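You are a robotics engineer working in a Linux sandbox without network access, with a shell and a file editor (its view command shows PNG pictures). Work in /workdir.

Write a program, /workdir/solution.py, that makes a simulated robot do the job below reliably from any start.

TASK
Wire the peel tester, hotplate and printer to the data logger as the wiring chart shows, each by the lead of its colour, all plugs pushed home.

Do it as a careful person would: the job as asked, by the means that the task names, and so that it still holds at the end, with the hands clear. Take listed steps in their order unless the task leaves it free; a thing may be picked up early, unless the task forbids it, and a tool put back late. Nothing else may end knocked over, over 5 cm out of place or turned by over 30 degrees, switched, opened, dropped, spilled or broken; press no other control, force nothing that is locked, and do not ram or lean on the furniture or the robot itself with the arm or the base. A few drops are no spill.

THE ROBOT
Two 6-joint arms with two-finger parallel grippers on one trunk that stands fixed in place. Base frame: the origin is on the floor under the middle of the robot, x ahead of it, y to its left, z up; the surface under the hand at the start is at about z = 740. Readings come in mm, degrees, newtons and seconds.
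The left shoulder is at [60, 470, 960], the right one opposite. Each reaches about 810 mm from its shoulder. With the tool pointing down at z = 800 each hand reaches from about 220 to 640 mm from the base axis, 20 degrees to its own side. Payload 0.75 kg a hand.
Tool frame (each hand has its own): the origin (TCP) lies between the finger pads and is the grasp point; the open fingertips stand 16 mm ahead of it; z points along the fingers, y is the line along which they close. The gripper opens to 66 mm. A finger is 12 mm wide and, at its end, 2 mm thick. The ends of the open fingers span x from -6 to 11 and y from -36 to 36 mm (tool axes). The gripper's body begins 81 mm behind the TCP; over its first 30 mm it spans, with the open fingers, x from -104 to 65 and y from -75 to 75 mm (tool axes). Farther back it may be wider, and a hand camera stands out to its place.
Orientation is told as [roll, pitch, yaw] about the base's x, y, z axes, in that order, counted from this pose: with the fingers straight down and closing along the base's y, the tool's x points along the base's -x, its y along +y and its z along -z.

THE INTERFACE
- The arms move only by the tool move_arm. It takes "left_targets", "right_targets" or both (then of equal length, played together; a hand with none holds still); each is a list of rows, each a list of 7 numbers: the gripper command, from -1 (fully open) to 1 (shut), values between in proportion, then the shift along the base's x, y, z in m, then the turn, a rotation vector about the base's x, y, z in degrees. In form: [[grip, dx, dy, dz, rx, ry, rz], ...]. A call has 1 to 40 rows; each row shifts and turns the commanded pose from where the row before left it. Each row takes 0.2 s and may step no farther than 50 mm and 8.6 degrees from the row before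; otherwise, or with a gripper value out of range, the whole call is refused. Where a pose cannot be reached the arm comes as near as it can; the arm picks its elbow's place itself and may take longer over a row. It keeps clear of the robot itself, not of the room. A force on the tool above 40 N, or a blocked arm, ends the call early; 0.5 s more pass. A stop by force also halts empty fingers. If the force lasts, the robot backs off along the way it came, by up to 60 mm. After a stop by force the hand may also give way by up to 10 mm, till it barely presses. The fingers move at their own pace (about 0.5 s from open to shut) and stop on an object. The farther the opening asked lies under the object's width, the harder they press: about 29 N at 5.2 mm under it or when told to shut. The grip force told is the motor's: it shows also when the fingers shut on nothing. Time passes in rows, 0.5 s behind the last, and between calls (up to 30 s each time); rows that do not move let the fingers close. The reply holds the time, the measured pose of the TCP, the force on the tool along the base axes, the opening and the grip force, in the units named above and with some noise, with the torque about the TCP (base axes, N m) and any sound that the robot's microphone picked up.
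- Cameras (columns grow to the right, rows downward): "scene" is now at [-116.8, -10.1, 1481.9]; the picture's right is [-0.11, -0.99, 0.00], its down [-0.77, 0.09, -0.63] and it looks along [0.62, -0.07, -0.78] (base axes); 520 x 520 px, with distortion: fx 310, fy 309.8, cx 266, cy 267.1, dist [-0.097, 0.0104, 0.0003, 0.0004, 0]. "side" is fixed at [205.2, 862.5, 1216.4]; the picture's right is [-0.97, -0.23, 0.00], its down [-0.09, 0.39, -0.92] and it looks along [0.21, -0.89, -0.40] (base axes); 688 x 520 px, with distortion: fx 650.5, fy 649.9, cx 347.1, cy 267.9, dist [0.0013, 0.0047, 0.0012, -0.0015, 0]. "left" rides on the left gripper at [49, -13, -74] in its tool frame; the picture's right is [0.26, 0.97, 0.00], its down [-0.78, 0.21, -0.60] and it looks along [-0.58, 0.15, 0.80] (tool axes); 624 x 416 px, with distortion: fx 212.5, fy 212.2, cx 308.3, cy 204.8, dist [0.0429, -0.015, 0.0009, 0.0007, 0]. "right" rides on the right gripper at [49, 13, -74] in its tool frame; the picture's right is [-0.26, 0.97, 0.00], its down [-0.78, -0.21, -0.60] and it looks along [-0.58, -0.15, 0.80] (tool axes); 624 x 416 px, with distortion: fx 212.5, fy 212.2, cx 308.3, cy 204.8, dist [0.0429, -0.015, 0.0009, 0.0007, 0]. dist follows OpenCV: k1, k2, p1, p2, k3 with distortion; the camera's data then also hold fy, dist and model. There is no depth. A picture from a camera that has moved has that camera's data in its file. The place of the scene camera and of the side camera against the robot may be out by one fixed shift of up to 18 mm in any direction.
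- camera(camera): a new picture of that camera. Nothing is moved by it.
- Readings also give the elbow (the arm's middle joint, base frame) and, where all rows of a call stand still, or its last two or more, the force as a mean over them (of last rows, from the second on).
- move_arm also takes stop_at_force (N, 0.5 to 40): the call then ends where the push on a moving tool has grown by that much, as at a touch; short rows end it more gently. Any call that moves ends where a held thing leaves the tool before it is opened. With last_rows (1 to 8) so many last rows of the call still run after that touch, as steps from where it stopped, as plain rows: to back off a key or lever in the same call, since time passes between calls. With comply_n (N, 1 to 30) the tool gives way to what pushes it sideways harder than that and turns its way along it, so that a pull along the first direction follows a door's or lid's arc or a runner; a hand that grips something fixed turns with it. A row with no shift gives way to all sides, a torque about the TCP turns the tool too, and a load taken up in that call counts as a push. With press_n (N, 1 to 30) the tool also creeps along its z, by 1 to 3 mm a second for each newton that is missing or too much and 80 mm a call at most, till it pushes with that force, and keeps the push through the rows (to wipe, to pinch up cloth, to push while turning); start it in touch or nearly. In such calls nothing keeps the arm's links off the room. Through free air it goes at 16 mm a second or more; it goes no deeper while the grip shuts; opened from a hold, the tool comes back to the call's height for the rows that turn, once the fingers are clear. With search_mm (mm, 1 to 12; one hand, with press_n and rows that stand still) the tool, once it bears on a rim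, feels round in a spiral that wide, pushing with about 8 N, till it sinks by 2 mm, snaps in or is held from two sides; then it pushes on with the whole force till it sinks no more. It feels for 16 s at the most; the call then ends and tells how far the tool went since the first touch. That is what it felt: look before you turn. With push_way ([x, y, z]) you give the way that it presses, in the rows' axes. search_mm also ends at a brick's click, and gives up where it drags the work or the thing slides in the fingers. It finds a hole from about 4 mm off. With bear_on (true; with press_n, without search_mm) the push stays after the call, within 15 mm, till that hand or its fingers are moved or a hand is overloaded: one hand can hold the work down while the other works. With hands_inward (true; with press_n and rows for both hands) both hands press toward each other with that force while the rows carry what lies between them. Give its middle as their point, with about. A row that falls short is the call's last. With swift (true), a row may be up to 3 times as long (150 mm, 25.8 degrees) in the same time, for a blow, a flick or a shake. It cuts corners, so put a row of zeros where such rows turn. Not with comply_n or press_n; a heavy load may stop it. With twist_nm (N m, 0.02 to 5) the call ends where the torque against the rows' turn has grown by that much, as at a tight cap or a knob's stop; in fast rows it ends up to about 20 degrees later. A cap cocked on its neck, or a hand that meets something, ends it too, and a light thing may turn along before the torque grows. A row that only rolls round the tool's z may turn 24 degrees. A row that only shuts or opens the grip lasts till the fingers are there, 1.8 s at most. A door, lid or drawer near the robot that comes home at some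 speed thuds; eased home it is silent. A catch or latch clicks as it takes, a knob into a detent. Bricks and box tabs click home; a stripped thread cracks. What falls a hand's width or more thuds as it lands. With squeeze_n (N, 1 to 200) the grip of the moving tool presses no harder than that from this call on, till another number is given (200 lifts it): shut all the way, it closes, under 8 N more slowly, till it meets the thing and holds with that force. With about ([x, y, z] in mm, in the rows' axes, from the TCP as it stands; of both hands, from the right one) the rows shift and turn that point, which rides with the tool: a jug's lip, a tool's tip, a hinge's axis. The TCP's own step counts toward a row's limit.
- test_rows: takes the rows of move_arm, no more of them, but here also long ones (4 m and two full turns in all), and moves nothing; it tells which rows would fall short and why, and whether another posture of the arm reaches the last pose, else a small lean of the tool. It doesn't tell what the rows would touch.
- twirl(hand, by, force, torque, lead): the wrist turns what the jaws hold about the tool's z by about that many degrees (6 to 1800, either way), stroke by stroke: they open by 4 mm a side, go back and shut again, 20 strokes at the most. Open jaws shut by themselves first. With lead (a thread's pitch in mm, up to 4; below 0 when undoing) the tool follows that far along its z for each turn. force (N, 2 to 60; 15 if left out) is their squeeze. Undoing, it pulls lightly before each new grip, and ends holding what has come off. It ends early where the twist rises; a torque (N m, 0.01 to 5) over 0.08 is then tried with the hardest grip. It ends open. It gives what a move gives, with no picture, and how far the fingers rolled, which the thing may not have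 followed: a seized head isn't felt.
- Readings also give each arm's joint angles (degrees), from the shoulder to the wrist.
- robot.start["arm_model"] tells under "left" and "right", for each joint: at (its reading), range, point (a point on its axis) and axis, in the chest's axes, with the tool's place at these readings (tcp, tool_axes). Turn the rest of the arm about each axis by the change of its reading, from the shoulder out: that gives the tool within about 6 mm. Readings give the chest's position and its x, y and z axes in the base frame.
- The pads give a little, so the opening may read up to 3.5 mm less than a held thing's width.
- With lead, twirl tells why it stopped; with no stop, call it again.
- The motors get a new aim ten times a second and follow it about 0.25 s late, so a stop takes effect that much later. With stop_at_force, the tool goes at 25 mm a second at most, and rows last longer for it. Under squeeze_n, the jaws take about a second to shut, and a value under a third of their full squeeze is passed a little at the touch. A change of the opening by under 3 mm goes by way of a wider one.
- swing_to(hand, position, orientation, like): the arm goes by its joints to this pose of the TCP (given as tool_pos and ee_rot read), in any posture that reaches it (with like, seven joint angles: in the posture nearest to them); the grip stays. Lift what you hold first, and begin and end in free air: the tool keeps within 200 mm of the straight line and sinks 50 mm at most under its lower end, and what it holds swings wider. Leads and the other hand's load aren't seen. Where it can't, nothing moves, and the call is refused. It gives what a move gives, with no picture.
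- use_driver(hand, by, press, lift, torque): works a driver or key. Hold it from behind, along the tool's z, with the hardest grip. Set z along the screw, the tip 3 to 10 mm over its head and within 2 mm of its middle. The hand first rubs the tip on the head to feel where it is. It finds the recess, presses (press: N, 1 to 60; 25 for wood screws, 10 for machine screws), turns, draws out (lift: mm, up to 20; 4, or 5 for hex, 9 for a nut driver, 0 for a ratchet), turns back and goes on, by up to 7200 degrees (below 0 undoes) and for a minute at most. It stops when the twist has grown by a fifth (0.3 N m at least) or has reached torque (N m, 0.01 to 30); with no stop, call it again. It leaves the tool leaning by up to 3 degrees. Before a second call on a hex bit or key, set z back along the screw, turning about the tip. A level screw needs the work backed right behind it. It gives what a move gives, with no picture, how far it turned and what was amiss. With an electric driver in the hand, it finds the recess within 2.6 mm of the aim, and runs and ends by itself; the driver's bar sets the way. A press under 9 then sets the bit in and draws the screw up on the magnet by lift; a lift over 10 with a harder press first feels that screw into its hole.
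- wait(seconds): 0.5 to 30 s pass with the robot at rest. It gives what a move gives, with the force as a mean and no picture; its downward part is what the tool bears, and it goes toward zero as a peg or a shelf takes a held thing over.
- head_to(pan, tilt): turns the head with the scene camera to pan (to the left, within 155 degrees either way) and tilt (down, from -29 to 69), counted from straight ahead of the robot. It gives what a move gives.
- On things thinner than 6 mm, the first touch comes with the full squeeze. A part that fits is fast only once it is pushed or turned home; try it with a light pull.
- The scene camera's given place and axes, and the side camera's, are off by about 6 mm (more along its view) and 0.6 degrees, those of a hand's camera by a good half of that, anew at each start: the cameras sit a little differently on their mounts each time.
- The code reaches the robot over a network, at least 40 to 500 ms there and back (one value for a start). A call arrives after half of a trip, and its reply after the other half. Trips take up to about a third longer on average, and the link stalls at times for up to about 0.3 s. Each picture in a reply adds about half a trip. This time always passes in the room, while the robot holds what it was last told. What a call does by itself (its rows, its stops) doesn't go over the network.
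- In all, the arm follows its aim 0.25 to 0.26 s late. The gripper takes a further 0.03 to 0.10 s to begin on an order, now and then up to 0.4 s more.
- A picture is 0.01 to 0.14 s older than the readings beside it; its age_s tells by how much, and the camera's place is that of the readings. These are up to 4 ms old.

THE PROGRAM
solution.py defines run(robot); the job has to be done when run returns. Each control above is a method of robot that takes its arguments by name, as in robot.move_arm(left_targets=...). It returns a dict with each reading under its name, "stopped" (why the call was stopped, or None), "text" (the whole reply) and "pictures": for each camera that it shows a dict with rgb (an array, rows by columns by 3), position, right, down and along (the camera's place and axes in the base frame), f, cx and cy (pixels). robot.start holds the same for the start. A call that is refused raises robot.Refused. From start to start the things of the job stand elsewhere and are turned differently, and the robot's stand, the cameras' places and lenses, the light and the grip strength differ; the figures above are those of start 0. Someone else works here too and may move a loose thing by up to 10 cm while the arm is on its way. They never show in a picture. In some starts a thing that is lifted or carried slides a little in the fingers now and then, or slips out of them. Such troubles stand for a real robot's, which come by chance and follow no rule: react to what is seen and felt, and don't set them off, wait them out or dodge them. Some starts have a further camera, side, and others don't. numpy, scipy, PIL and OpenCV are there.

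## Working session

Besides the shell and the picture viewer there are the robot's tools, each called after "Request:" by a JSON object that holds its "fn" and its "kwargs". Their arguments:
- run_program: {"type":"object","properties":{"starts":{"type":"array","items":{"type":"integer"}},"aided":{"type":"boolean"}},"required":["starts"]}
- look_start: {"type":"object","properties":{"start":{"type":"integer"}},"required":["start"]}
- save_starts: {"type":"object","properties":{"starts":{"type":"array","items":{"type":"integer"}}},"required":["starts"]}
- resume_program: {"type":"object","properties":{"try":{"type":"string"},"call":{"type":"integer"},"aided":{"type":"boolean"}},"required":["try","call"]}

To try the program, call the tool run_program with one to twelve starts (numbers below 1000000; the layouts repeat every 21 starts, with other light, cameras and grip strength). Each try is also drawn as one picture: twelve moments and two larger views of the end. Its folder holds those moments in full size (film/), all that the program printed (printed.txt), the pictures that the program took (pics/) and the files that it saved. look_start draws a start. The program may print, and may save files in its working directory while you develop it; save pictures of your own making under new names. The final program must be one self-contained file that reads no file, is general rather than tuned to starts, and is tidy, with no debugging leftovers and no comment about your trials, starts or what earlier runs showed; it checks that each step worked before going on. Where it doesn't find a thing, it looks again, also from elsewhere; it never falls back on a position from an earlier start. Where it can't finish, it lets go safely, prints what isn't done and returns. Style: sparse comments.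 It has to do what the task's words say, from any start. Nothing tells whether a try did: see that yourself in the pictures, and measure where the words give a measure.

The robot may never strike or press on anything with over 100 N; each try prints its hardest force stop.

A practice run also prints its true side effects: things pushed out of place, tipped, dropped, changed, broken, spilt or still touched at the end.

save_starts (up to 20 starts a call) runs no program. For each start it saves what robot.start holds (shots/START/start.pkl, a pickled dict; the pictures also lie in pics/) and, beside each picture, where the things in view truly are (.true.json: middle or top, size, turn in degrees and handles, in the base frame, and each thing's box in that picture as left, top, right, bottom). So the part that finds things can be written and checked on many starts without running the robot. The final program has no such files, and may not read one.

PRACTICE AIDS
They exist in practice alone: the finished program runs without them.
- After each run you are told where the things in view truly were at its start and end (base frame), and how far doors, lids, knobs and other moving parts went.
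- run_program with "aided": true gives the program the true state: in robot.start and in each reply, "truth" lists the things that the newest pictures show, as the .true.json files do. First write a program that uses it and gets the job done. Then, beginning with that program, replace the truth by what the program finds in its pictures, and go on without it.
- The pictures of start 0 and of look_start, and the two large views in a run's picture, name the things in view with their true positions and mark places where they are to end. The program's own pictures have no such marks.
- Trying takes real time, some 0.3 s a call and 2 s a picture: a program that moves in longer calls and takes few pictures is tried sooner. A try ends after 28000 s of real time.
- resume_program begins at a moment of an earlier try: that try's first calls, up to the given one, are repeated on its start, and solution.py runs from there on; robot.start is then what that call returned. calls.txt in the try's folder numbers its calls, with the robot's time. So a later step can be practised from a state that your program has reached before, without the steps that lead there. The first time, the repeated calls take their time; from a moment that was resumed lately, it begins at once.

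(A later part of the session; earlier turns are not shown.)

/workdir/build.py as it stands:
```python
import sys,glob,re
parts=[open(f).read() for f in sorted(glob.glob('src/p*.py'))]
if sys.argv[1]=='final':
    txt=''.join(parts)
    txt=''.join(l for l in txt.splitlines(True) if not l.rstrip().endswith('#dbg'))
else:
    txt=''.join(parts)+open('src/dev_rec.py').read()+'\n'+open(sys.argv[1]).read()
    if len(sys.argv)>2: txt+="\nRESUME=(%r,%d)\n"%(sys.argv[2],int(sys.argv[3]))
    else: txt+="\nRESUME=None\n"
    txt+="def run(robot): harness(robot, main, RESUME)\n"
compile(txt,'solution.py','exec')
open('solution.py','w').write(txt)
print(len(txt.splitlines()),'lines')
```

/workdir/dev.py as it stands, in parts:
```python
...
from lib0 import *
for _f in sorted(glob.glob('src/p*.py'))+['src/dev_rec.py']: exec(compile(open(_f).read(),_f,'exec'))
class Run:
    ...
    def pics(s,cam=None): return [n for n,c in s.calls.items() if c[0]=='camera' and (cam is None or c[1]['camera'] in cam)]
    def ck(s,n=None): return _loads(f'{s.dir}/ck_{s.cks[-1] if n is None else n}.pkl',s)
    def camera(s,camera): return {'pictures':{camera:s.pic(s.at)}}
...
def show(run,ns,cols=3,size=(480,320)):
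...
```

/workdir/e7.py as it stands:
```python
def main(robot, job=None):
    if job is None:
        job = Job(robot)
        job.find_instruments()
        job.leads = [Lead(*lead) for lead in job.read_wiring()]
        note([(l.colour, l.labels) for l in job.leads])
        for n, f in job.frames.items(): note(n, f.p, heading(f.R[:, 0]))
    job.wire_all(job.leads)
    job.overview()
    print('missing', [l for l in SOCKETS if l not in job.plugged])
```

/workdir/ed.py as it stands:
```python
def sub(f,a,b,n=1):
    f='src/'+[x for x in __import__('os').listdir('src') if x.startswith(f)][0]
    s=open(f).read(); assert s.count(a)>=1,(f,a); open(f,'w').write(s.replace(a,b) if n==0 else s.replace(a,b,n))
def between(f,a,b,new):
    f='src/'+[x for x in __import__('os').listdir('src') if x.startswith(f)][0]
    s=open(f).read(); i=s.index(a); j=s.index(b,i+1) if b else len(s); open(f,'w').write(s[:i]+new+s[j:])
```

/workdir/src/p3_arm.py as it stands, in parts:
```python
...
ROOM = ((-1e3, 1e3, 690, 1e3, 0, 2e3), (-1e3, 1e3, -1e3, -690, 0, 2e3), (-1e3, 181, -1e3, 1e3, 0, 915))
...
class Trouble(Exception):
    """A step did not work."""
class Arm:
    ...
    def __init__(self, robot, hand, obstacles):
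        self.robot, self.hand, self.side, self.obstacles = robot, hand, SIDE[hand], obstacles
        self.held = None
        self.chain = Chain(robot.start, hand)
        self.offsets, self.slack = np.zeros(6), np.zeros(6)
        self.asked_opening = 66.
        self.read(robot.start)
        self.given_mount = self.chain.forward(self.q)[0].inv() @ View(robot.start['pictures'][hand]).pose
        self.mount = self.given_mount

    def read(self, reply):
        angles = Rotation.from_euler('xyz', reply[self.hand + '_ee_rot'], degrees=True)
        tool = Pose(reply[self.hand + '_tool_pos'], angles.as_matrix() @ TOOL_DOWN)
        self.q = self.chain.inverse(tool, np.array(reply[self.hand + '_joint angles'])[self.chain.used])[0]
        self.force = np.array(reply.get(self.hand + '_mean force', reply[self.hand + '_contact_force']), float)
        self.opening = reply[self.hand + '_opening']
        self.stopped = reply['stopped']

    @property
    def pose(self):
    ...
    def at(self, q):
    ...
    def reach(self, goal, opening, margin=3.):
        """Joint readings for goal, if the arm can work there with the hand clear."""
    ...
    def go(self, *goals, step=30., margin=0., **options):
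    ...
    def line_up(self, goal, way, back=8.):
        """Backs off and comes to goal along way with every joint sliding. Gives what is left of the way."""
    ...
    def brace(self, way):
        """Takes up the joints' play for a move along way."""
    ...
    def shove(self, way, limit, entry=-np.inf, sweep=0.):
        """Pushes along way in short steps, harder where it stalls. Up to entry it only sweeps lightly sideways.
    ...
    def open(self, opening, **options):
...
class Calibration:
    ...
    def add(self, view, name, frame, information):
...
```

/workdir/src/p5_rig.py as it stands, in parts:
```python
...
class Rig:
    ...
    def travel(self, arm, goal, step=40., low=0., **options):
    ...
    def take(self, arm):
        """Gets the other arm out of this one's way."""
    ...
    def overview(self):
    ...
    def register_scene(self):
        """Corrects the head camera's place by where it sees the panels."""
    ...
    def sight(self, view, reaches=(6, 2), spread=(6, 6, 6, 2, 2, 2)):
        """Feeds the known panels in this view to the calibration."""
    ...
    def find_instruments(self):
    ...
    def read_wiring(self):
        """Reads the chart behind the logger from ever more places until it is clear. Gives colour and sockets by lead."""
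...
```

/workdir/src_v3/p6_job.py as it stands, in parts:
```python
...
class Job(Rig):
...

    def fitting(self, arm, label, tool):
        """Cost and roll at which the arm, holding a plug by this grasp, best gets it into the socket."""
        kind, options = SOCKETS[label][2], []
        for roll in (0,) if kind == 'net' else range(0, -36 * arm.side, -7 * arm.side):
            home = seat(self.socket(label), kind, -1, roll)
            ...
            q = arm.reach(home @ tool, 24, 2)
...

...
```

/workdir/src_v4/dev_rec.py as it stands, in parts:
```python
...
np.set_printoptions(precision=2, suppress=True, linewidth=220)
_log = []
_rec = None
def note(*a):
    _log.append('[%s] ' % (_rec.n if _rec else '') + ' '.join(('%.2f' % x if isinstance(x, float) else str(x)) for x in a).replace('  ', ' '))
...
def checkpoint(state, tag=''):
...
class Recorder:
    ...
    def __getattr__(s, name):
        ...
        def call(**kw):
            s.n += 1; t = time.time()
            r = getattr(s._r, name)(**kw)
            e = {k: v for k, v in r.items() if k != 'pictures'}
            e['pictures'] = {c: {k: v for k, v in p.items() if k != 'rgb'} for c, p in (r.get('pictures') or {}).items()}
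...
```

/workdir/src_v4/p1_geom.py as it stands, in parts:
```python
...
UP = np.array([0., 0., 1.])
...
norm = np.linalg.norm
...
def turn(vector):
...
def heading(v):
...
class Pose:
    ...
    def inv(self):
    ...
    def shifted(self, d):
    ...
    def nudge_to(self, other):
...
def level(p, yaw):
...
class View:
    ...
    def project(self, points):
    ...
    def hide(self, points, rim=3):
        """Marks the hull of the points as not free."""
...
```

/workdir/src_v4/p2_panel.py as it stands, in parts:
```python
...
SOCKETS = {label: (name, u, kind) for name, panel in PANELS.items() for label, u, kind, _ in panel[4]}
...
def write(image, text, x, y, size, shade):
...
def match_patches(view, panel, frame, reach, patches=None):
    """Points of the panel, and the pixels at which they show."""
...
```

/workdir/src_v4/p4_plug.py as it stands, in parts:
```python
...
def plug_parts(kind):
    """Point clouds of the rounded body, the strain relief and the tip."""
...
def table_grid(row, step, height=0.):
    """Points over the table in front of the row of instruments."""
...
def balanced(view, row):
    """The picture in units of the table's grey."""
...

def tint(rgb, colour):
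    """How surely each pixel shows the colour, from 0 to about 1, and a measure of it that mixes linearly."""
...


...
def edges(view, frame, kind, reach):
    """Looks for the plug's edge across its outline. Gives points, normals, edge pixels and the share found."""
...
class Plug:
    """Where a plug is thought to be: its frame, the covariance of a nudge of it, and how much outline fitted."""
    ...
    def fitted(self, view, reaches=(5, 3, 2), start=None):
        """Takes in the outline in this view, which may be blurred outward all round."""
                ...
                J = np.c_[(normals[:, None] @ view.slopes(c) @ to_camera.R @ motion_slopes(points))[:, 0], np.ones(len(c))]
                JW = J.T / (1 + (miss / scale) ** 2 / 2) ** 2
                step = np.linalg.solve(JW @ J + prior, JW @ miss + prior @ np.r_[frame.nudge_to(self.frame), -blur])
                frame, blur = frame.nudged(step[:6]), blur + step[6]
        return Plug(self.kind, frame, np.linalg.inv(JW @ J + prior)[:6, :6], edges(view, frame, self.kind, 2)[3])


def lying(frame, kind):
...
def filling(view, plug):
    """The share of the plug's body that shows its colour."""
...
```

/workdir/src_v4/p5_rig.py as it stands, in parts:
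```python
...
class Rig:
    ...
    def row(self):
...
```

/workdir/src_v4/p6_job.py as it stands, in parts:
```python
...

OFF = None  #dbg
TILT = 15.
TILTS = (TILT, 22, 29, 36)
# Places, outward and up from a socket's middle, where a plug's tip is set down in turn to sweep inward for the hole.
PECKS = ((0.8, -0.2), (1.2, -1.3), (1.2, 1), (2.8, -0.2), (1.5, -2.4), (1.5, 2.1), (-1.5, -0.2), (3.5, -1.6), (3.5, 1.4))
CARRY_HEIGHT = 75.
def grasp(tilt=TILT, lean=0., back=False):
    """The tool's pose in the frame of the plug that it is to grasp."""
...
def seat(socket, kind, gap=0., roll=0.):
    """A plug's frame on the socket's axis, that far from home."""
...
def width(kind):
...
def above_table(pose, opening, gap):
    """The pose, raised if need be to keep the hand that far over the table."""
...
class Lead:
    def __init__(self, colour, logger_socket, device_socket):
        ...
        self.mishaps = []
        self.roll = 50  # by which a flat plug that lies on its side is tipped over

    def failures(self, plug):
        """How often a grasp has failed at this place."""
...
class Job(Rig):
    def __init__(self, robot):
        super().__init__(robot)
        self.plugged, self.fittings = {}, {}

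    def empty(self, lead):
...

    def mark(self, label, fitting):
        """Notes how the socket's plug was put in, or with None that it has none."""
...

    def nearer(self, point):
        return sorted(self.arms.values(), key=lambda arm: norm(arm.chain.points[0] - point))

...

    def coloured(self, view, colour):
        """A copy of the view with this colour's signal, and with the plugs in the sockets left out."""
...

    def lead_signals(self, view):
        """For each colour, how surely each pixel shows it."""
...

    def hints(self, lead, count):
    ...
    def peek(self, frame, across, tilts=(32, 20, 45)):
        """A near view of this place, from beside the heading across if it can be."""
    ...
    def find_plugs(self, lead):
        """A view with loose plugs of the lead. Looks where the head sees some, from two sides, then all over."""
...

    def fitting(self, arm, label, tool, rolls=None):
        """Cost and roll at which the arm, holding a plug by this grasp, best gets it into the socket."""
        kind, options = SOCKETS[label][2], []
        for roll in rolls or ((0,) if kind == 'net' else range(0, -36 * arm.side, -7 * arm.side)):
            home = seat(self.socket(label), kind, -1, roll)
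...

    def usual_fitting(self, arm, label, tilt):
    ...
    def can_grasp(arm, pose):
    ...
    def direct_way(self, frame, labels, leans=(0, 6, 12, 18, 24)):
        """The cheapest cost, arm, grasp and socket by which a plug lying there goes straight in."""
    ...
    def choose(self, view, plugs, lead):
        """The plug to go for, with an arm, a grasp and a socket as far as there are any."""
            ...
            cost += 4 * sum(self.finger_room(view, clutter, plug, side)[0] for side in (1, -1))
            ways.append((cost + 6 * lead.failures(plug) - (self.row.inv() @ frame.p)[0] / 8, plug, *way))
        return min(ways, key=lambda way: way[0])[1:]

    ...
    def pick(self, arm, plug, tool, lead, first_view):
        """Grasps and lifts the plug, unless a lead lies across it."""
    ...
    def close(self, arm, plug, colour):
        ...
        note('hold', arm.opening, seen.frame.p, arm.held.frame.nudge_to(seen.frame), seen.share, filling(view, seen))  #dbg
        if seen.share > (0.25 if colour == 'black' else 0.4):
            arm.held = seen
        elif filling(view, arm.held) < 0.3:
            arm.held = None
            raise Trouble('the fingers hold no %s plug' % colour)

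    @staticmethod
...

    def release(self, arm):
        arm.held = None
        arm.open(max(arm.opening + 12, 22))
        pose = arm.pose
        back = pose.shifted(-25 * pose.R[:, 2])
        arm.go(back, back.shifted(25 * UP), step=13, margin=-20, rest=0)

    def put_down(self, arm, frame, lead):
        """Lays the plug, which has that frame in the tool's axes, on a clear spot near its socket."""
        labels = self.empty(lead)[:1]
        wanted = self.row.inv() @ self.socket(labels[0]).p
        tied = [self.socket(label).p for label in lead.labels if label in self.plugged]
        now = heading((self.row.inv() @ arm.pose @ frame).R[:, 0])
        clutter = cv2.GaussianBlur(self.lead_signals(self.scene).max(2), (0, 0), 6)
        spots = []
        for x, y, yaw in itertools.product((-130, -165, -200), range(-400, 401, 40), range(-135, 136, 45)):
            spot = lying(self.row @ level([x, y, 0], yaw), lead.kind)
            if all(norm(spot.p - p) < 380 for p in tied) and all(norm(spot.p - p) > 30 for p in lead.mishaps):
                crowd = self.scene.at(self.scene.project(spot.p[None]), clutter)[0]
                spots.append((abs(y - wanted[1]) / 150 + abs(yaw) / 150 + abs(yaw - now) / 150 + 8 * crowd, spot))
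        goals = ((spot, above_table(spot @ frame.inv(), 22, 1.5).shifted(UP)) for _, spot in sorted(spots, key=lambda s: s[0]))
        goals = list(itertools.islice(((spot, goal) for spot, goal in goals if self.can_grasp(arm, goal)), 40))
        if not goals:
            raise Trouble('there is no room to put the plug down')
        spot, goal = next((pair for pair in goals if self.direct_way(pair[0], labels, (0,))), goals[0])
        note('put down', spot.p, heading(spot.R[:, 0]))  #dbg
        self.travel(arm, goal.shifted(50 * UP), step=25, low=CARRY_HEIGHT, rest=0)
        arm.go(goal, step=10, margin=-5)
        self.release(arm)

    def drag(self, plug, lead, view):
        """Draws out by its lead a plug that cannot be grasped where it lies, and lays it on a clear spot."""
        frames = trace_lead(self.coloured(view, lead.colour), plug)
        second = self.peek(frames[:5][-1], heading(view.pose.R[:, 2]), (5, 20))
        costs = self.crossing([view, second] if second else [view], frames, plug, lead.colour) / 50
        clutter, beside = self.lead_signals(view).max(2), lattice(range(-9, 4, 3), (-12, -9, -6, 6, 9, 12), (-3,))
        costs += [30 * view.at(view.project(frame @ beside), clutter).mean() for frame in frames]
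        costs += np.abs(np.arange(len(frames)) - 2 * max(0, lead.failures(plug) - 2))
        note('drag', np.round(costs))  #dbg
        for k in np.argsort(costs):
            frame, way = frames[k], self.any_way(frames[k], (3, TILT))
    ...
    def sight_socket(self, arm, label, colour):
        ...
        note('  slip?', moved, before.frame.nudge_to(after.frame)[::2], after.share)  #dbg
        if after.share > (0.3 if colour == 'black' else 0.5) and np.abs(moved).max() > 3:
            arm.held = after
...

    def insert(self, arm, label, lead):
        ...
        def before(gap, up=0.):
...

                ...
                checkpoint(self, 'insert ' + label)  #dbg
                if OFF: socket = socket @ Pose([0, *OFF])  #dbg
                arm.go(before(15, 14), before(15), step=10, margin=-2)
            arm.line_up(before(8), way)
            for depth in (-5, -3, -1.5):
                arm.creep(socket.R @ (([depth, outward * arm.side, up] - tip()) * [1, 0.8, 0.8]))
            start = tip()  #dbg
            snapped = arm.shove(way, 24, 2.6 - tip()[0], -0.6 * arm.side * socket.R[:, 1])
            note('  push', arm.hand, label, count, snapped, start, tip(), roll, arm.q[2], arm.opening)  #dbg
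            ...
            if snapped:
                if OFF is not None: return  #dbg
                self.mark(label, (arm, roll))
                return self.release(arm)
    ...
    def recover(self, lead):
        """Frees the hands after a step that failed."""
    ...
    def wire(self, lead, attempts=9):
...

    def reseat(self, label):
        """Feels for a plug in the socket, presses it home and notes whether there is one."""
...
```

View /workdir/v/a.png

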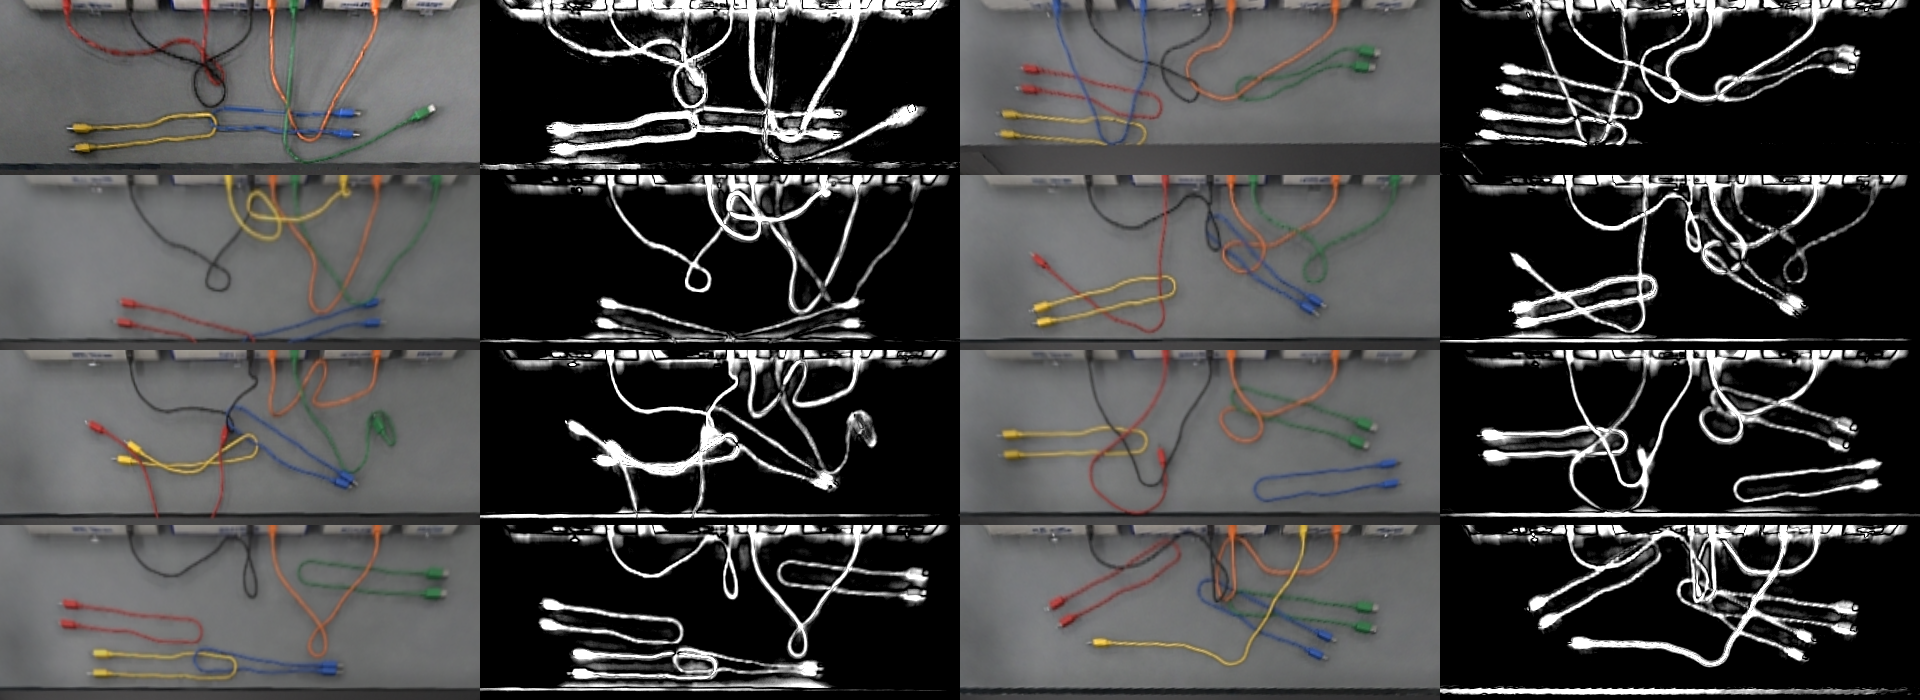

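```bash
cd /workdir && cat > edit6.py <<'E'
from ed import *
# sounds
sub('p3','''        self.asked_opening = 66.
        self.read(robot.start)''','''        self.asked_opening, self.pops = 66., 0
        self.read(robot.start)''')
sub('p3','''        self.stopped = reply['stopped']
''','''        self.stopped = reply['stopped']
        self.pops += str(reply.get('heard')).count('pop')
''')
# black
sub('p4_','''                JW = J.T / (1 + (miss / scale) ** 2 / 2) ** 2
''','''                JW = J.T / (1 + (miss / scale) ** 2 / 2) ** 2 / view.doubt ** 2
''')
sub('p4_','''        return Plug(self.kind, frame, np.linalg.inv(JW @ J + prior)[:6, :6], edges(view, frame, self.kind, 2)[3])
''','''        share = min(1, view.doubt * edges(view, frame, self.kind, 2)[3])
        return Plug(self.kind, frame, np.linalg.inv(JW @ J + prior)[:6, :6], share)
''')
sub('p6','''        if seen.share > (0.25 if colour == 'black' else 0.4):
            arm.held = seen
        elif filling(view, arm.held) < 0.3:
            arm.held = None
            raise Trouble('the fingers hold no %s plug' % colour)
''','''        if seen.share > 0.37:
            arm.held = seen
        if (seen.share <= 0.37 and filling(view, arm.held) < 0.3) or arm.held.frame.p[2] > 17:
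            arm.held = None
            raise Trouble('the fingers have no good hold of a %s plug' % colour)
''')
sub('p6',"after.share > (0.3 if colour == 'black' else 0.5) and","after.share > 0.45 and")
between('p6','    def coloured(','    def lead_signals(','''    def coloured(self, view, colour, but=None):
        """A copy of the view with this colour's signal, and with the plugs in the sockets left out."""
        view = copy.copy(view)
        view.signal, view.linear = tint(balanced(view, self.row), colour)
        view.doubt = 1.33 if colour == 'black' else 1.  # shadows blur a black outline
        view.free = view.free.copy()
        for label in self.plugged - {but}:
            kind = SOCKETS[label][2]
            view.hide(seat(self.socket(label), kind) @ np.concatenate(plug_parts(kind)), 1)
        return view

''')
sub('p6','self.plugged, self.fittings = {}, {}','self.plugged, self.fittings = set(), {}')
between('p6','    def mark(','    def nearer(','''    def mark(self, label, plugged):
        self.fittings.clear()
        self.plugged.discard(label)
        self.obstacles.pop(label, None)
        if plugged:
            self.plugged.add(label)
            self.obstacles[label] = (self.socket(label), [(-40, 0, -8, 8, -8, 8)])

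''')
sub('p6','''    def fitting(self, arm, label, tool, rolls=None):''','''    def fitting(self, arm, label, tool):''')
sub('p6',"for roll in rolls or ((0,) if kind == 'net' else range(0, -36 * arm.side, -7 * arm.side)):","for roll in (0,) if kind == 'net' else range(0, -36 * arm.side, -7 * arm.side):")
sub('p6',"self.mark(label, (arm, roll))","self.mark(label, True)")
sub('p6',"                if OFF: socket = socket @ Pose([0, *OFF])  #dbg\n","")
sub('p6',"                if OFF is not None: return  #dbg\n","")
sub('p6',"OFF = None  #dbg\n","")
sub('p6',"PECKS = ((0.8, -0.2), (1.2, -1.3), (1.2, 1), (2.8, -0.2), (1.5, -2.4), (1.5, 2.1), (-1.5, -0.2), (3.5, -1.6), (3.5, 1.4))",
 "PECKS = ((0.9, 0.4), (1.2, 1.6), (1.2, -0.8), (2.8, 0.7), (1.5, 2.8), (-1.3, 0.6), (1.5, -2), (3.5, 2), (3.5, -1))")
sub('p6',"            arm.line_up(before(8), way)\n            for depth in (-5, -3, -1.5):","            arm.line_up(before(9.5), way)\n            for depth in (-7, -5, -3):")
sub('p6',"arm.shove(way, 24, 2.6","arm.shove(way, 28, 2.6")
# choice of plug
sub('p6','''            ways.append((cost + 6 * lead.failures(plug) - (self.row.inv() @ frame.p)[0] / 8, plug, *way))
''','''            # A plug next to the instruments or the table's edge is harder to get once the other end has moved.
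            cost -= abs((self.row.inv() @ frame.p)[0] + 190) / 8
            ways.append((cost + 6 * lead.failures(plug), plug, *way))
''')
between('p6','    def release(','    def drag(','''    def release(self, arm):
        """Lets go and backs off. A finger that is under the plug is drawn out along the table."""
        arm.held = None
        arm.open(max(arm.opening + 12, 22))
        pose = arm.pose
        back = pose.shifted(-pose.R[:, 2] * (25 if abs(pose.R[2, 1]) < 0.65 else np.array([55, 55, 3])))
        arm.go(back, back.shifted(25 * UP), step=13, margin=-20, rest=0)

    def clear_spots(self, arm, frame, lead):
        """Places on the table for the held plug with the tool's poses there, clear and near its socket ones first."""
        wanted = self.socket(self.empty(lead)[0]).p
        tied = [self.socket(label).p for label in lead.labels if label in self.plugged]
        now = heading((self.row.inv() @ arm.pose @ frame).R[:, 0])
        grid = table_grid(self.row, 2, 5)
        crowd = cv2.GaussianBlur(strands(self.scene, self.row, grid), (0, 0), 7)
        spots = []
        for point, crowded in zip(grid[30:112:10, 100:-100:10].reshape(-1, 3), crowd[30:112:10, 100:-100:10].ravel()):
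            if (norm((point - arm.chain.points[0])[:2]) < 680 and all(norm(point - p) < 380 for p in tied)
                    and all(norm(point - p) > 30 for p in lead.mishaps)):
                cost = 12 * crowded + abs(point[1] - wanted[1]) / 120 + abs((self.row.inv() @ point)[0] + 180) / 250
                spots += [(cost + (abs(yaw) + abs(yaw - now)) / 150, point, yaw) for yaw in range(-135, 136, 45)]
        for _, point, yaw in sorted(spots, key=lambda spot: spot[0]):
            spot = lying(level(point, heading(self.row.R[:, 0]) + yaw), lead.kind)
            goal = above_table(spot @ frame.inv(), 22, 1.5).shifted(UP)
            if self.can_grasp(arm, goal) and abs(arm.reach(goal, 16, 1.5)[5] - arm.q[5]) < 200:
                yield spot, goal

    def put_down(self, arm, frame, lead):
        """Lays the plug, which has that frame in the tool's axes, where it can best be taken to its socket from."""
        chosen = None
        for spot, goal in itertools.islice(self.clear_spots(arm, frame, lead), 150):
            chosen = chosen or goal
            if self.direct_way(spot, self.empty(lead)[:1], (0,)):
                chosen = goal
                break
        if chosen is None:
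            raise Trouble('there is no room to put the plug down')
        note('put down', (chosen @ frame).p, heading((chosen @ frame).R[:, 0]))  #dbg
        self.travel(arm, chosen.shifted(50 * UP), step=25, low=CARRY_HEIGHT, rest=0)
        arm.go(chosen, step=10, margin=-5)
        self.release(arm)

''')
sub('p4_','''def tint(rgb, colour):''','''def strands(view, row, grid):
    """How surely something thin lies over each point of the grid."""
    top = view.at(view.project(grid), balanced(view, row))
    bare = cv2.medianBlur(np.clip(100 * top, 0, 255).astype(np.uint8), 31) / 100
    return np.clip(5 * np.abs(top - bare).max(2) - 0.6, 0, 1)


def tint(rgb, colour):''')
sub('p6',"self.roll = 50  #","self.roll = 52  #")
between('p6','    def reseat(',None,'''    def order(self, leads):
        """The order in which wired leads least cover loose plugs, and the middle where plugs change hands."""
        self.overview()
        to_row = self.row.inv()
        plugs = {lead: [to_row @ frame.p for _, frame in self.hints(lead, 2)] for lead in leads}
        spans = {lead: sorted((to_row @ self.socket(label).p)[1] for label in lead.labels) for lead in leads}

        def hindrance(first, later):
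            low, high = spans[first]
            middle = max(0, min(high, 100) - max(low, -100)) / 200
            return sum(np.clip((45 - max(low - y, y - high) + min(x + 80, 0) / 4) / 30, 0, 1) + x / 3000
                       + middle / 2 * sum(y * end < 0 and abs(end) > 80 for end in spans[later])
                       for x, y, _ in plugs[later])

        costs = {pair: hindrance(*pair) for pair in itertools.permutations(leads, 2)}
        return min(itertools.permutations(leads), key=lambda order: sum(map(costs.get, itertools.combinations(order, 2))))

    # ---- checking

    def gap(self, label, colour):
        """How far from home the socket's plug shows: infinite if the socket is bare, None if that cannot be seen."""
        name, u, kind = SOCKETS[label]
        for across in (90, 45, 135):
            view = self.peek(seat(self.socket(label), kind), across, (15, 30))
            if view is None:
                continue
            self.sight(view, (4, 2), (3, 3, 3, 1, 1, 1))
            home, shown = seat(self.socket(label), kind), self.coloured(view, colour, label)
            plug = Plug(kind, home, [4, 0.7, 0.7, 15, 1, 1]).fitted(shown, (9, 5, 3, 2))
            bare = len(match_patches(view, self.panels[name], self.frames[name], 3, [(u, 0, 10, 10)])[0])
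            note('  gap', label, bare, filling(shown, plug), plug.share, home.nudge_to(plug.frame))  #dbg
            if filling(shown, plug) > 0.6 and plug.share > 0.3 and not bare:
                return -home.nudge_to(plug.frame)[0]
            if filling(shown, plug) < 0.4 and bare:
                return np.inf

    def reseat(self, label):
        """Feels for the socket's plug and presses it home. Tells whether it was loose or gone."""
        socket, kind = self.socket(label), SOCKETS[label][2]
        self.mark(label, False)
        (_, roll), arm, tilt = min(((self.usual_fitting(arm, label, tilt), arm, tilt) for arm in self.arms.values()
                                    for tilt in TILTS), key=lambda way: way[0][0])
        there = True
        try:
            if roll is None:
                raise Trouble('%s is out of reach' % label)
            goal = seat(socket, kind, 2, roll) @ grasp(tilt).shifted(-UP)
            self.take(arm)
            arm.asked_opening = 24.
            self.travel(arm, goal.shifted(-40 * goal.R[:, 2]), low=CARRY_HEIGHT, rest=0)
            arm.go(goal, step=12, margin=-2)
            arm.open(0)
            there = abs(arm.opening - width(kind)) < 3.5
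            if there:
                arm.brace(socket.R[:, 0])
            loose = not there or arm.shove(socket.R[:, 0], 22)
            note('  reseat', label, arm.opening, loose)  #dbg
            self.release(arm)
            return loose
        finally:
            self.mark(label, there)

    def check_plugs(self, leads):
        """Looks at every socket. Feels the doubtful ones until each plug that was heard to pop out is accounted for."""
        ends = {label: lead for lead in leads for label in lead.labels if label in self.plugged}
        gaps = {label: self.gap(label, ends[label].colour) for label in sorted(ends, key=lambda label: self.socket(label).p[1])}
        loose = sum(arm.pops for arm in self.arms.values())
        for arm in self.arms.values():
            arm.pops = 0
        for gap, label in sorted(((1.5 if gap is None else gap, label) for label, gap in gaps.items()), reverse=True):
            try:
                if gap == np.inf:
                    self.mark(label, False)
                    loose -= 1
                elif loose > 0:
                    loose -= self.reseat(label)
            except Trouble as trouble:
                note('TROUBLE', label, str(trouble)[:110])  #dbg
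                self.recover(ends[label])

    def wire_all(self, leads):
        note('order', [lead.colour for lead in leads])  #dbg
        for _ in range(4):
            for lead in leads:
                self.wire(lead)
            checkpoint(self, 'check')  #dbg
            self.check_plugs(leads)
            note('missing', [label for label in SOCKETS if label not in self.plugged])  #dbg
            if not any(map(self.empty, leads)):
                break
''')
s=open('src/dev_rec.py').read()
s=s.replace("            s.n += 1; t = time.time()\n","            s.n += 1; t = time.time()\n            if s.n > CAP: raise RuntimeError('cap')\n").replace("_log = []\n","_log = []\nCAP = 1300\n")
open('src/dev_rec.py','w').write(s)
s=open('e7.py').read()
s=s.replace("[Lead(*lead) for lead in job.read_wiring()]","job.order([Lead(*lead) for lead in job.read_wiring()])")
s=s.replace("    job.wire_all(","    job.plugged = set(job.plugged); job.obstacles['room'] = (Pose(), ROOM)\n    for a in job.arms.values(): a.pops = getattr(a, 'pops', 0)\n    if not hasattr(job, 'scene_error'): job.scene_error = Pose(); job.register_scene()\n    job.wire_all(")
open('e7.py','w').write(s)
E
python3 edit6.py; cat > /tmp/a.py <<'E'
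exec(open('/workdir/dev.py').read())
import glob,json
for d in sorted(glob.glob('runs/019*')):
    r=Run(d[5:]); job=r.ck(r.cks[0]); st=int(d.split('start')[1]); job.plugged=set(); job.obstacles['room']=(Pose(),ROOM)
    job.overview=lambda:None; job.register_scene(); job.scene.pose=job.scene_error.inv()@job.scene.pose
    print(st,[l.colour for l in job.order(job.leads)])
    if st in(108,116):
      for col,h,y,yaw in(('blue','right',-250,-90),('yellow','left',250,90)):
        lead=[l for l in job.leads if l.colour==col][0]; a=job.arms[h]; f=lying(level([290,y,0],yaw),'jack'); a.q=a.reach(f@grasp(),16,1)
        if col=='yellow': job.mark('CH 3',True)
        t=time.time(); n=0
        for spot,goal in itertools.islice(job.clear_spots(a,grasp().inv(),lead),150):
            n+=1
            w=job.direct_way(spot,job.empty(lead)[:1],(0,))
            if w: break
        print('  ',col,n,spot.p.round(),round(heading(spot.R[:,0])),w and (round(w[0],1),w[1].hand),round(time.time()-t,1))
E
python3 /tmp/a.py | sed 's/array//g'
```

```text
108 ['red', 'blue', 'orange', 'yellow', 'black', 'green']
   blue 1 [393.  81. 746.] 45 (0.9, 'left') 0.9
   yellow 1 [272. -19. 746.] 90 (0.0, 'right') 0.8
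110 ['black', 'blue', 'orange', 'green', 'yellow', 'red']
111 ['orange', 'yellow', 'black', 'red', 'blue', 'green']
113 ['blue', 'yellow', 'orange', 'black', 'red', 'green']
114 ['yellow', 'blue', 'black', 'orange', 'red', 'green']
115 ['blue', 'yellow', 'orange', 'black', 'red', 'green']
116 ['black', 'blue', 'orange', 'green', 'yellow', 'red']
   blue 1 [431.   2. 746.] 0 (0.9, 'left') 0.6
   yellow 1 [412. -38. 746.] 0 (0.0, 'right') 0.9
117 ['red', 'blue', 'yellow', 'black', 'orange', 'green']
```

```bash
cd /workdir && python3 - <<'E'
from ed import *
sub('p6','''            return sum(np.clip((45 - max(low - y, y - high) + min(x + 80, 0) / 4) / 30, 0, 1) + x / 3000
                       + middle / 2 * sum(y * end < 0 and abs(end) > 80 for end in spans[later])
                       for x, y, _ in plugs[later])
''','''            cost = 0
            for x, y, _ in plugs[later]:
                covered = np.clip((45 - max(low - y, y - high) + min(x + 80, 0) / 4) / 30, 0, 1)
                far_sockets = sum(y * end < 0 and abs(end) > 80 for end in spans[later])
                cost += covered * np.interp(x, (-130, -60), (1, 2.5)) + middle * far_sockets / 2 + x / 2000
            return cost
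''')
E
cat > e11.py <<'E'
def main(robot, job=None):
    job.plugged = set(job.plugged); job.obstacles['room'] = (Pose(), ROOM)
    for a in job.arms.values(): a.pops = 0
    job.scene_error = Pose(); job.register_scene()
    lead = [l for l in job.leads if l.colour == 'green'][0]
    rel = Job.release
    def release(self, arm):
        if abs(arm.pose.R[2, 1]) > 0.65:
            robot.camera(camera=arm.hand); arm.open(max(arm.opening + 12, 22)); robot.camera(camera=arm.hand); arm.opening -= 12
        rel(self, arm); robot.camera(camera=arm.hand)
    Job.release = release
    job.wire(lead, 4)
    job.check_plugs(job.leads)
    job.overview()
    print('missing', [l for l in SOCKETS if l not in job.plugged])
E
python3 /tmp/a.py | grep -v "^  "; ls runs/019_start114/ck_28* ; python3 build.py e11.py 019_start114 285
```

```text
108 ['red', 'blue', 'orange', 'yellow', 'black', 'green']
110 ['black', 'blue', 'orange', 'green', 'yellow', 'red']
111 ['orange', 'yellow', 'black', 'red', 'blue', 'green']
113 ['black', 'blue', 'orange', 'green', 'yellow', 'red']
114 ['yellow', 'blue', 'black', 'orange', 'red', 'green']
115 ['black', 'blue', 'yellow', 'orange', 'red', 'green']
116 ['black', 'blue', 'orange', 'green', 'yellow', 'red']
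117 ['red', 'blue', 'yellow', 'black', 'orange', 'green']
runs/019_start114/ck_285.pkl
1741 lines
```

```bash
cd /workdir && cat > /tmp/a.py <<'E'
exec(open('/workdir/dev.py').read())
for st in (108,114,117):
    r=Run('019_start%d'%st); job=r.ck(r.cks[0]); job.plugged=set()
    job.overview=lambda:None; job.register_scene(); job.scene.pose=job.scene_error.inv()@job.scene.pose
    print(st,[(l.colour,[(job.row.inv()@f.p)[:2].round().tolist() for s,f in job.hints(l,2)],[round((job.row.inv()@job.socket(b).p)[1]) for b in l.labels]) for l in job.leads])
E
python3 /tmp/a.py
```

```text
108 [('red', [[-80.0, 214.0], [-120.0, 208.0]], [63, 330]), ('blue', [[-252.0, -212.0], [-212.0, -214.0]], [105, 270]), ('black', [[-106.0, 322.0], [-66.0, 322.0]], [-21, 210]), ('yellow', [[-240.0, 318.0], [-280.0, 312.0]], [21, -198]), ('orange', [[-114.0, -216.0], [-74.0, -208.0]], [-63, -262]), ('green', [[-174.0, -346.0], [-210.0, -364.0]], [-105, -375])]
114 [('red', [[-94.0, 412.0], [-56.0, 400.0]], [63, 331]), ('blue', [[-210.0, -238.0], [-238.0, -212.0]], [105, 271]), ('black', [[-84.0, 312.0], [-42.0, 306.0]], [-21, 211]), ('yellow', [[-198.0, 242.0], [-156.0, 244.0]], [21, -198]), ('orange', [[-86.0, -316.0], [-44.0, -322.0]], [-63, -262]), ('green', [[-72.0, -394.0], [-110.0, -394.0]], [-105, -375])]
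117 [('red', [[-176.0, 264.0], [-140.0, 284.0]], [63, 330]), ('blue', [[-242.0, -232.0], [-206.0, -250.0]], [105, 270]), ('black', [[-32.0, 382.0], [-72.0, 376.0]], [-21, 210]), ('yellow', [[-166.0, 432.0], [-132.0, 412.0]], [21, -198]), ('orange', [[-98.0, -372.0], [-58.0, -370.0]], [-63, -262]), ('green', [[-190.0, -328.0], [-148.0, -330.0]], [-105, -375])]
```

Request:
{"fn": "resume_program", "kwargs": {"try": "019_start114", "call": 285}}

```text
start 114: the program ran to its end; ended at 577 s after 48 calls; force stops 0; side effects: none; picture: runs/021_start114/film.png
truly, at the start (base frame, mm): red lead middle [411.0, 267.0, 746.0]; red plug middle [441.0, 412.0, 746.0], turned -20.0 degrees; red plug middle [479.0, 399.0, 746.0], turned -20.0 degrees; blue lead middle [383.0, -93.0, 743.0]; blue plug middle [298.0, -212.0, 746.0], turned 148.0 degrees; blue plug middle [327.0, -239.0, 746.0], turned 155.0 degrees; black lead middle [462.0, 164.0, 742.0]; black plug middle [459.0, 314.0, 746.0], turned -6.0 degrees; black plug middle [499.0, 309.0, 746.0], turned -6.0 degrees; yellow lead middle [377.0, 96.0, 744.0]; yellow plug middle [340.0, 244.0, 746.0], turned 3.0 degrees; yellow plug middle [380.0, 246.0, 746.0], turned 4.0 degrees; orange lead middle [499.0, -172.0, 753.0]; orange plug middle [451.0, -313.0, 746.0], turned 133.0 degrees; orange plug middle [491.0, -319.0, 746.0], turned 177.0 degrees; green lead middle [449.0, -243.0, 742.0]
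truly, at the end (base frame, mm): red lead middle [273.0, 138.0, 743.0]; red plug middle [400.0, 288.0, 746.0], turned -25.0 degrees; red plug middle [389.0, 30.0, 747.0], turned -116.0 degrees; blue lead middle [367.0, -86.0, 745.0]; blue plug middle [295.0, -214.0, 746.0], turned 164.0 degrees; blue plug middle [308.0, -225.0, 746.0], turned 144.0 degrees; black lead middle [424.0, 63.0, 778.0]; black plug middle [520.0, -20.0, 775.0], turned 88.0 degrees; black plug middle [521.0, 210.0, 776.0], turned -89.0 degrees; yellow lead middle [335.0, 78.0, 745.0]; yellow plug middle [331.0, 228.0, 746.0], turned -7.0 degrees; yellow plug middle [357.0, 209.0, 746.0], turned -37.0 degrees; orange lead middle [454.0, -141.0, 755.0]; orange plug middle [336.0, -293.0, 746.0], turned -178.0 degrees; orange plug middle [521.0, -63.0, 776.0], turned -87.0 degrees; green lead middle [460.0, -203.0, 761.0]
missing ['LOAD', 'TRAVEL', 'CH 1', 'CH 2', 'CH 3', 'PROBE', 'HEATER']
```

```bash
cd /workdir && ./lg 021 | cut -c1-200; cat > /tmp/a.py <<'E'
exec(open('/workdir/dev.py').read())
r=Run('021'); print(r.pics()); show('021',r.pics()[1:],4,(450,300))
E
python3 /tmp/a.py
```

```text
[287] checkpoint green ['DATA']
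[290] plugs [ 421. -382. 747.] [([ 420. , -380.6, 748.7], [ -2., -3., -95.], 1)]
[290] way right DATA [ 420.03 -380.64 748.68] [ 0. -15. 0.]
[292] above [ 421.44 -379.98 747.87] [-0.56 -0.83 -0. ] 1 1.00
[292] crossing 0
[292] room [0. 0.] 7 7
[294] down [-0.27 -1.18 -0.51] 29.00 0.00 [-3.1 -1.2 1.4]
[296] hold 14.80 [-1.52 -1.03 12.89] [-0.43 -1.03 0.14 -0.99 -0.75 -0.68] 0.95 1.00
[299] slip? [ 0.34 -1.02] [-0.58 0.3 -2.85] 0.97
[299] socket 1 [ 0.07 -0.07 0.11]
[299] checkpoint insert DATA
[314] shove 10 True 15.96 8.00 [-18. -2.6 5.7]
[315] push right DATA 0 True [-3.6 -0.64 -0.24] [12.48 -0.06 0.44] 0 103.88 14.80
[320] gap DATA 0 1.00 0.94 [-0.24 0.78 0.42 -1.01 -0.17 -0.14]
[322] gap HEATER 1 0.00 0.00 [0. 0. 0. 0. 0. 0.]
[324] gap NET 0 1.00 0.97 [-1.17 0.16 0.37 1.58 -0.57 0.15]
[326] gap OUT 2 0 1.00 0.80 [ 0.73 -0.16 -0.01 -8.7 0.32 -1.01]
[328] gap OUT 1 0 0.97 1.00 [ 1.15 0.68 0.14 12.7 -0.28 -1.46]
[331] gap MOTOR 0 1.00 1 [ 0.36 -0.42 -0.01 -0.6 -0.06 0.76]
[333] wall 74.02 in calls 64.32
[287, 288, 290, 292, 296, 299, 318, 320, 322, 324, 326, 328, 331, 333]
```

View /workdir/v/a.png

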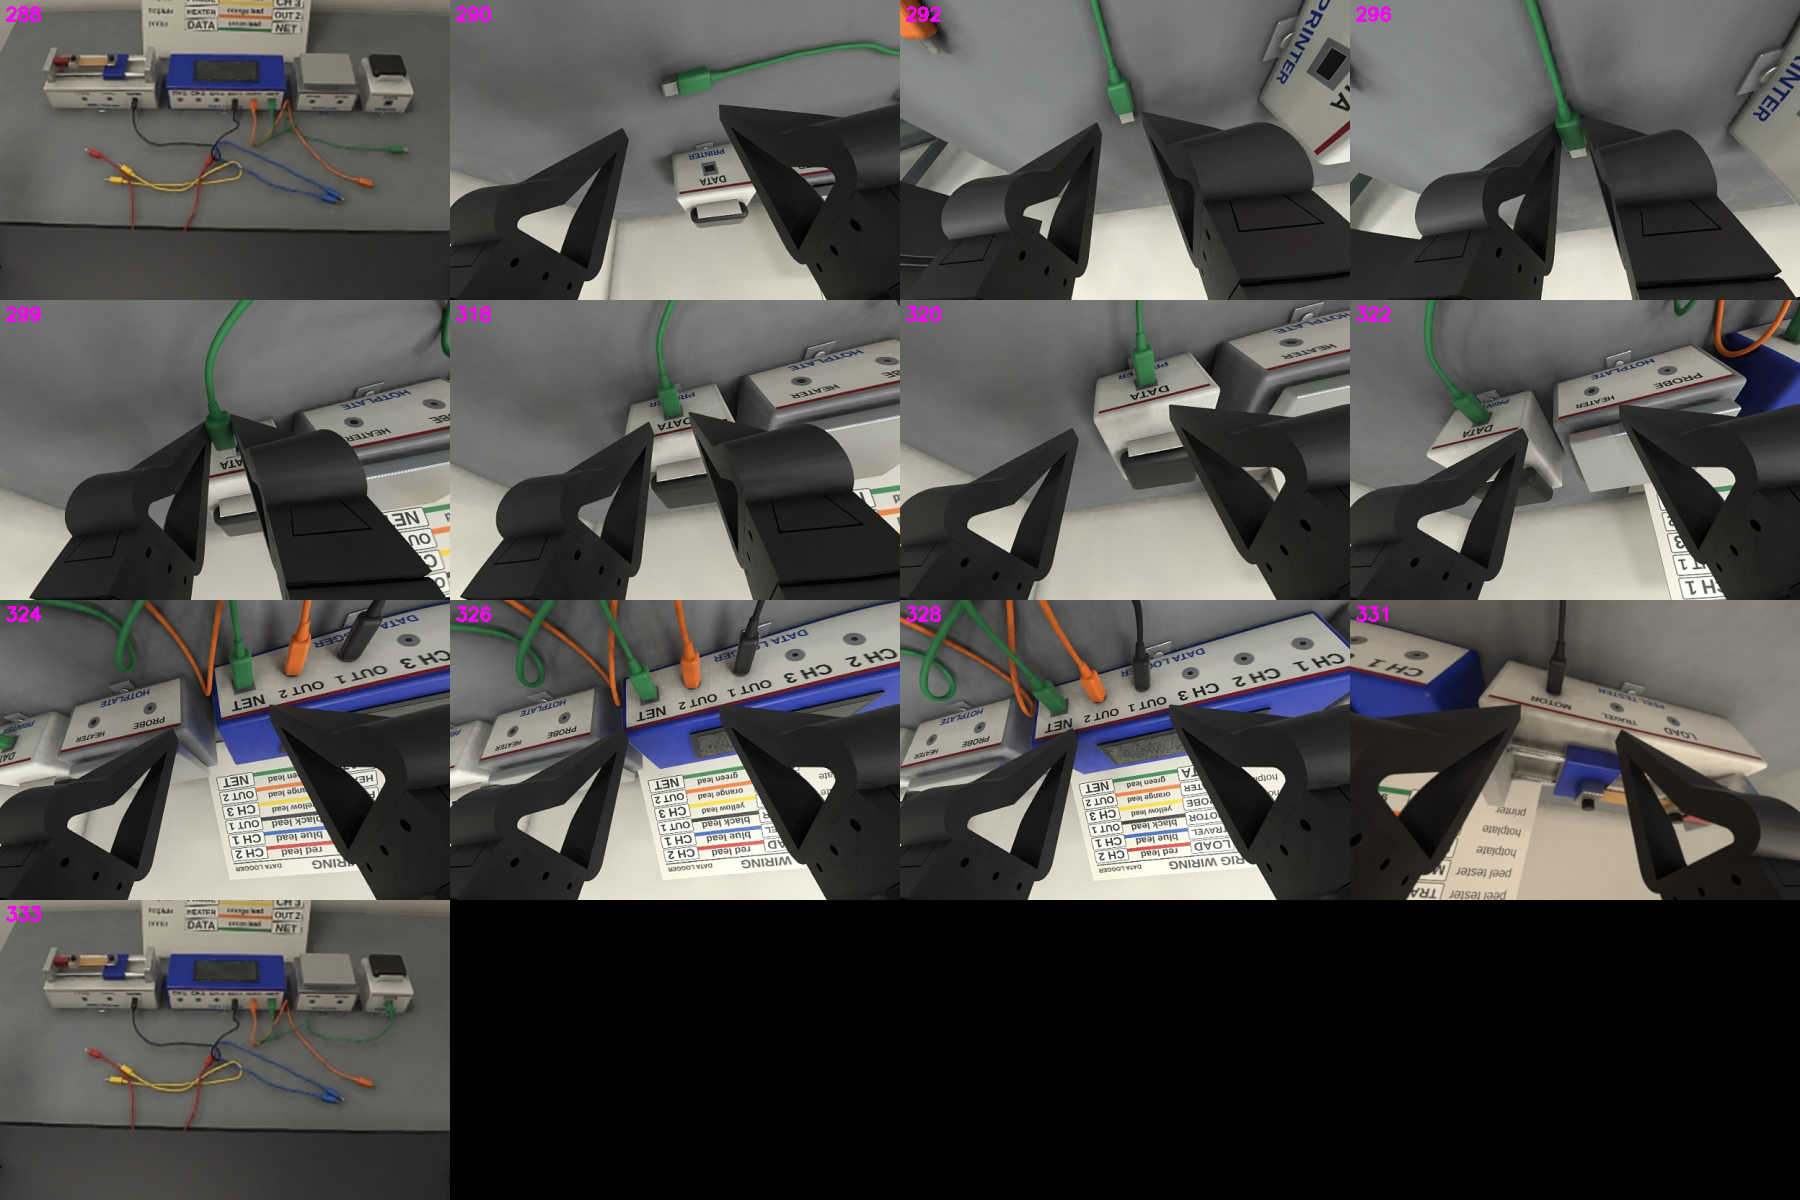

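```bash
cd /workdir && cat > e11.py <<'E'
def main(robot, job=None):
    job = Job(robot); job.find_instruments()
    lead = Lead('green', 'NET', 'DATA')
    rel = Job.release
    def release(self, arm):
        leaned = abs(arm.pose.R[2, 1]) > 0.65
        if leaned:
            robot.camera(camera=arm.hand); arm.open(max(arm.opening + 12, 22)); robot.camera(camera=arm.hand); arm.opening -= 12
        rel(self, arm)
        if leaned: robot.camera(camera=arm.hand)
    Job.release = release
    job.wire(lead, 1)
    sign = 1; tips = 0; out = []
    for k in range(7):
        try:
            view, plugs = job.find_plugs(lead)
            plug, arm, tool, label = job.choose(view, plugs, lead)
            if not job.pick(arm, plug, tool, lead, view):
                job.drag(plug, lead, view); out.append('drag'); continue
            side = arm.opening < 12.5
            sign = -sign if k % 2 == 0 else sign
            out.append((arm.opening, sign))
            job.put_down(arm, arm.held.frame @ Pose(R=turn([sign * (52 if side else 68), 0, 0])), lead)
        except Trouble as t:
            out.append(str(t)[:40]); job.recover(lead)
    print(out)
E
python3 build.py e11.py
```

```text
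1752 lines
```

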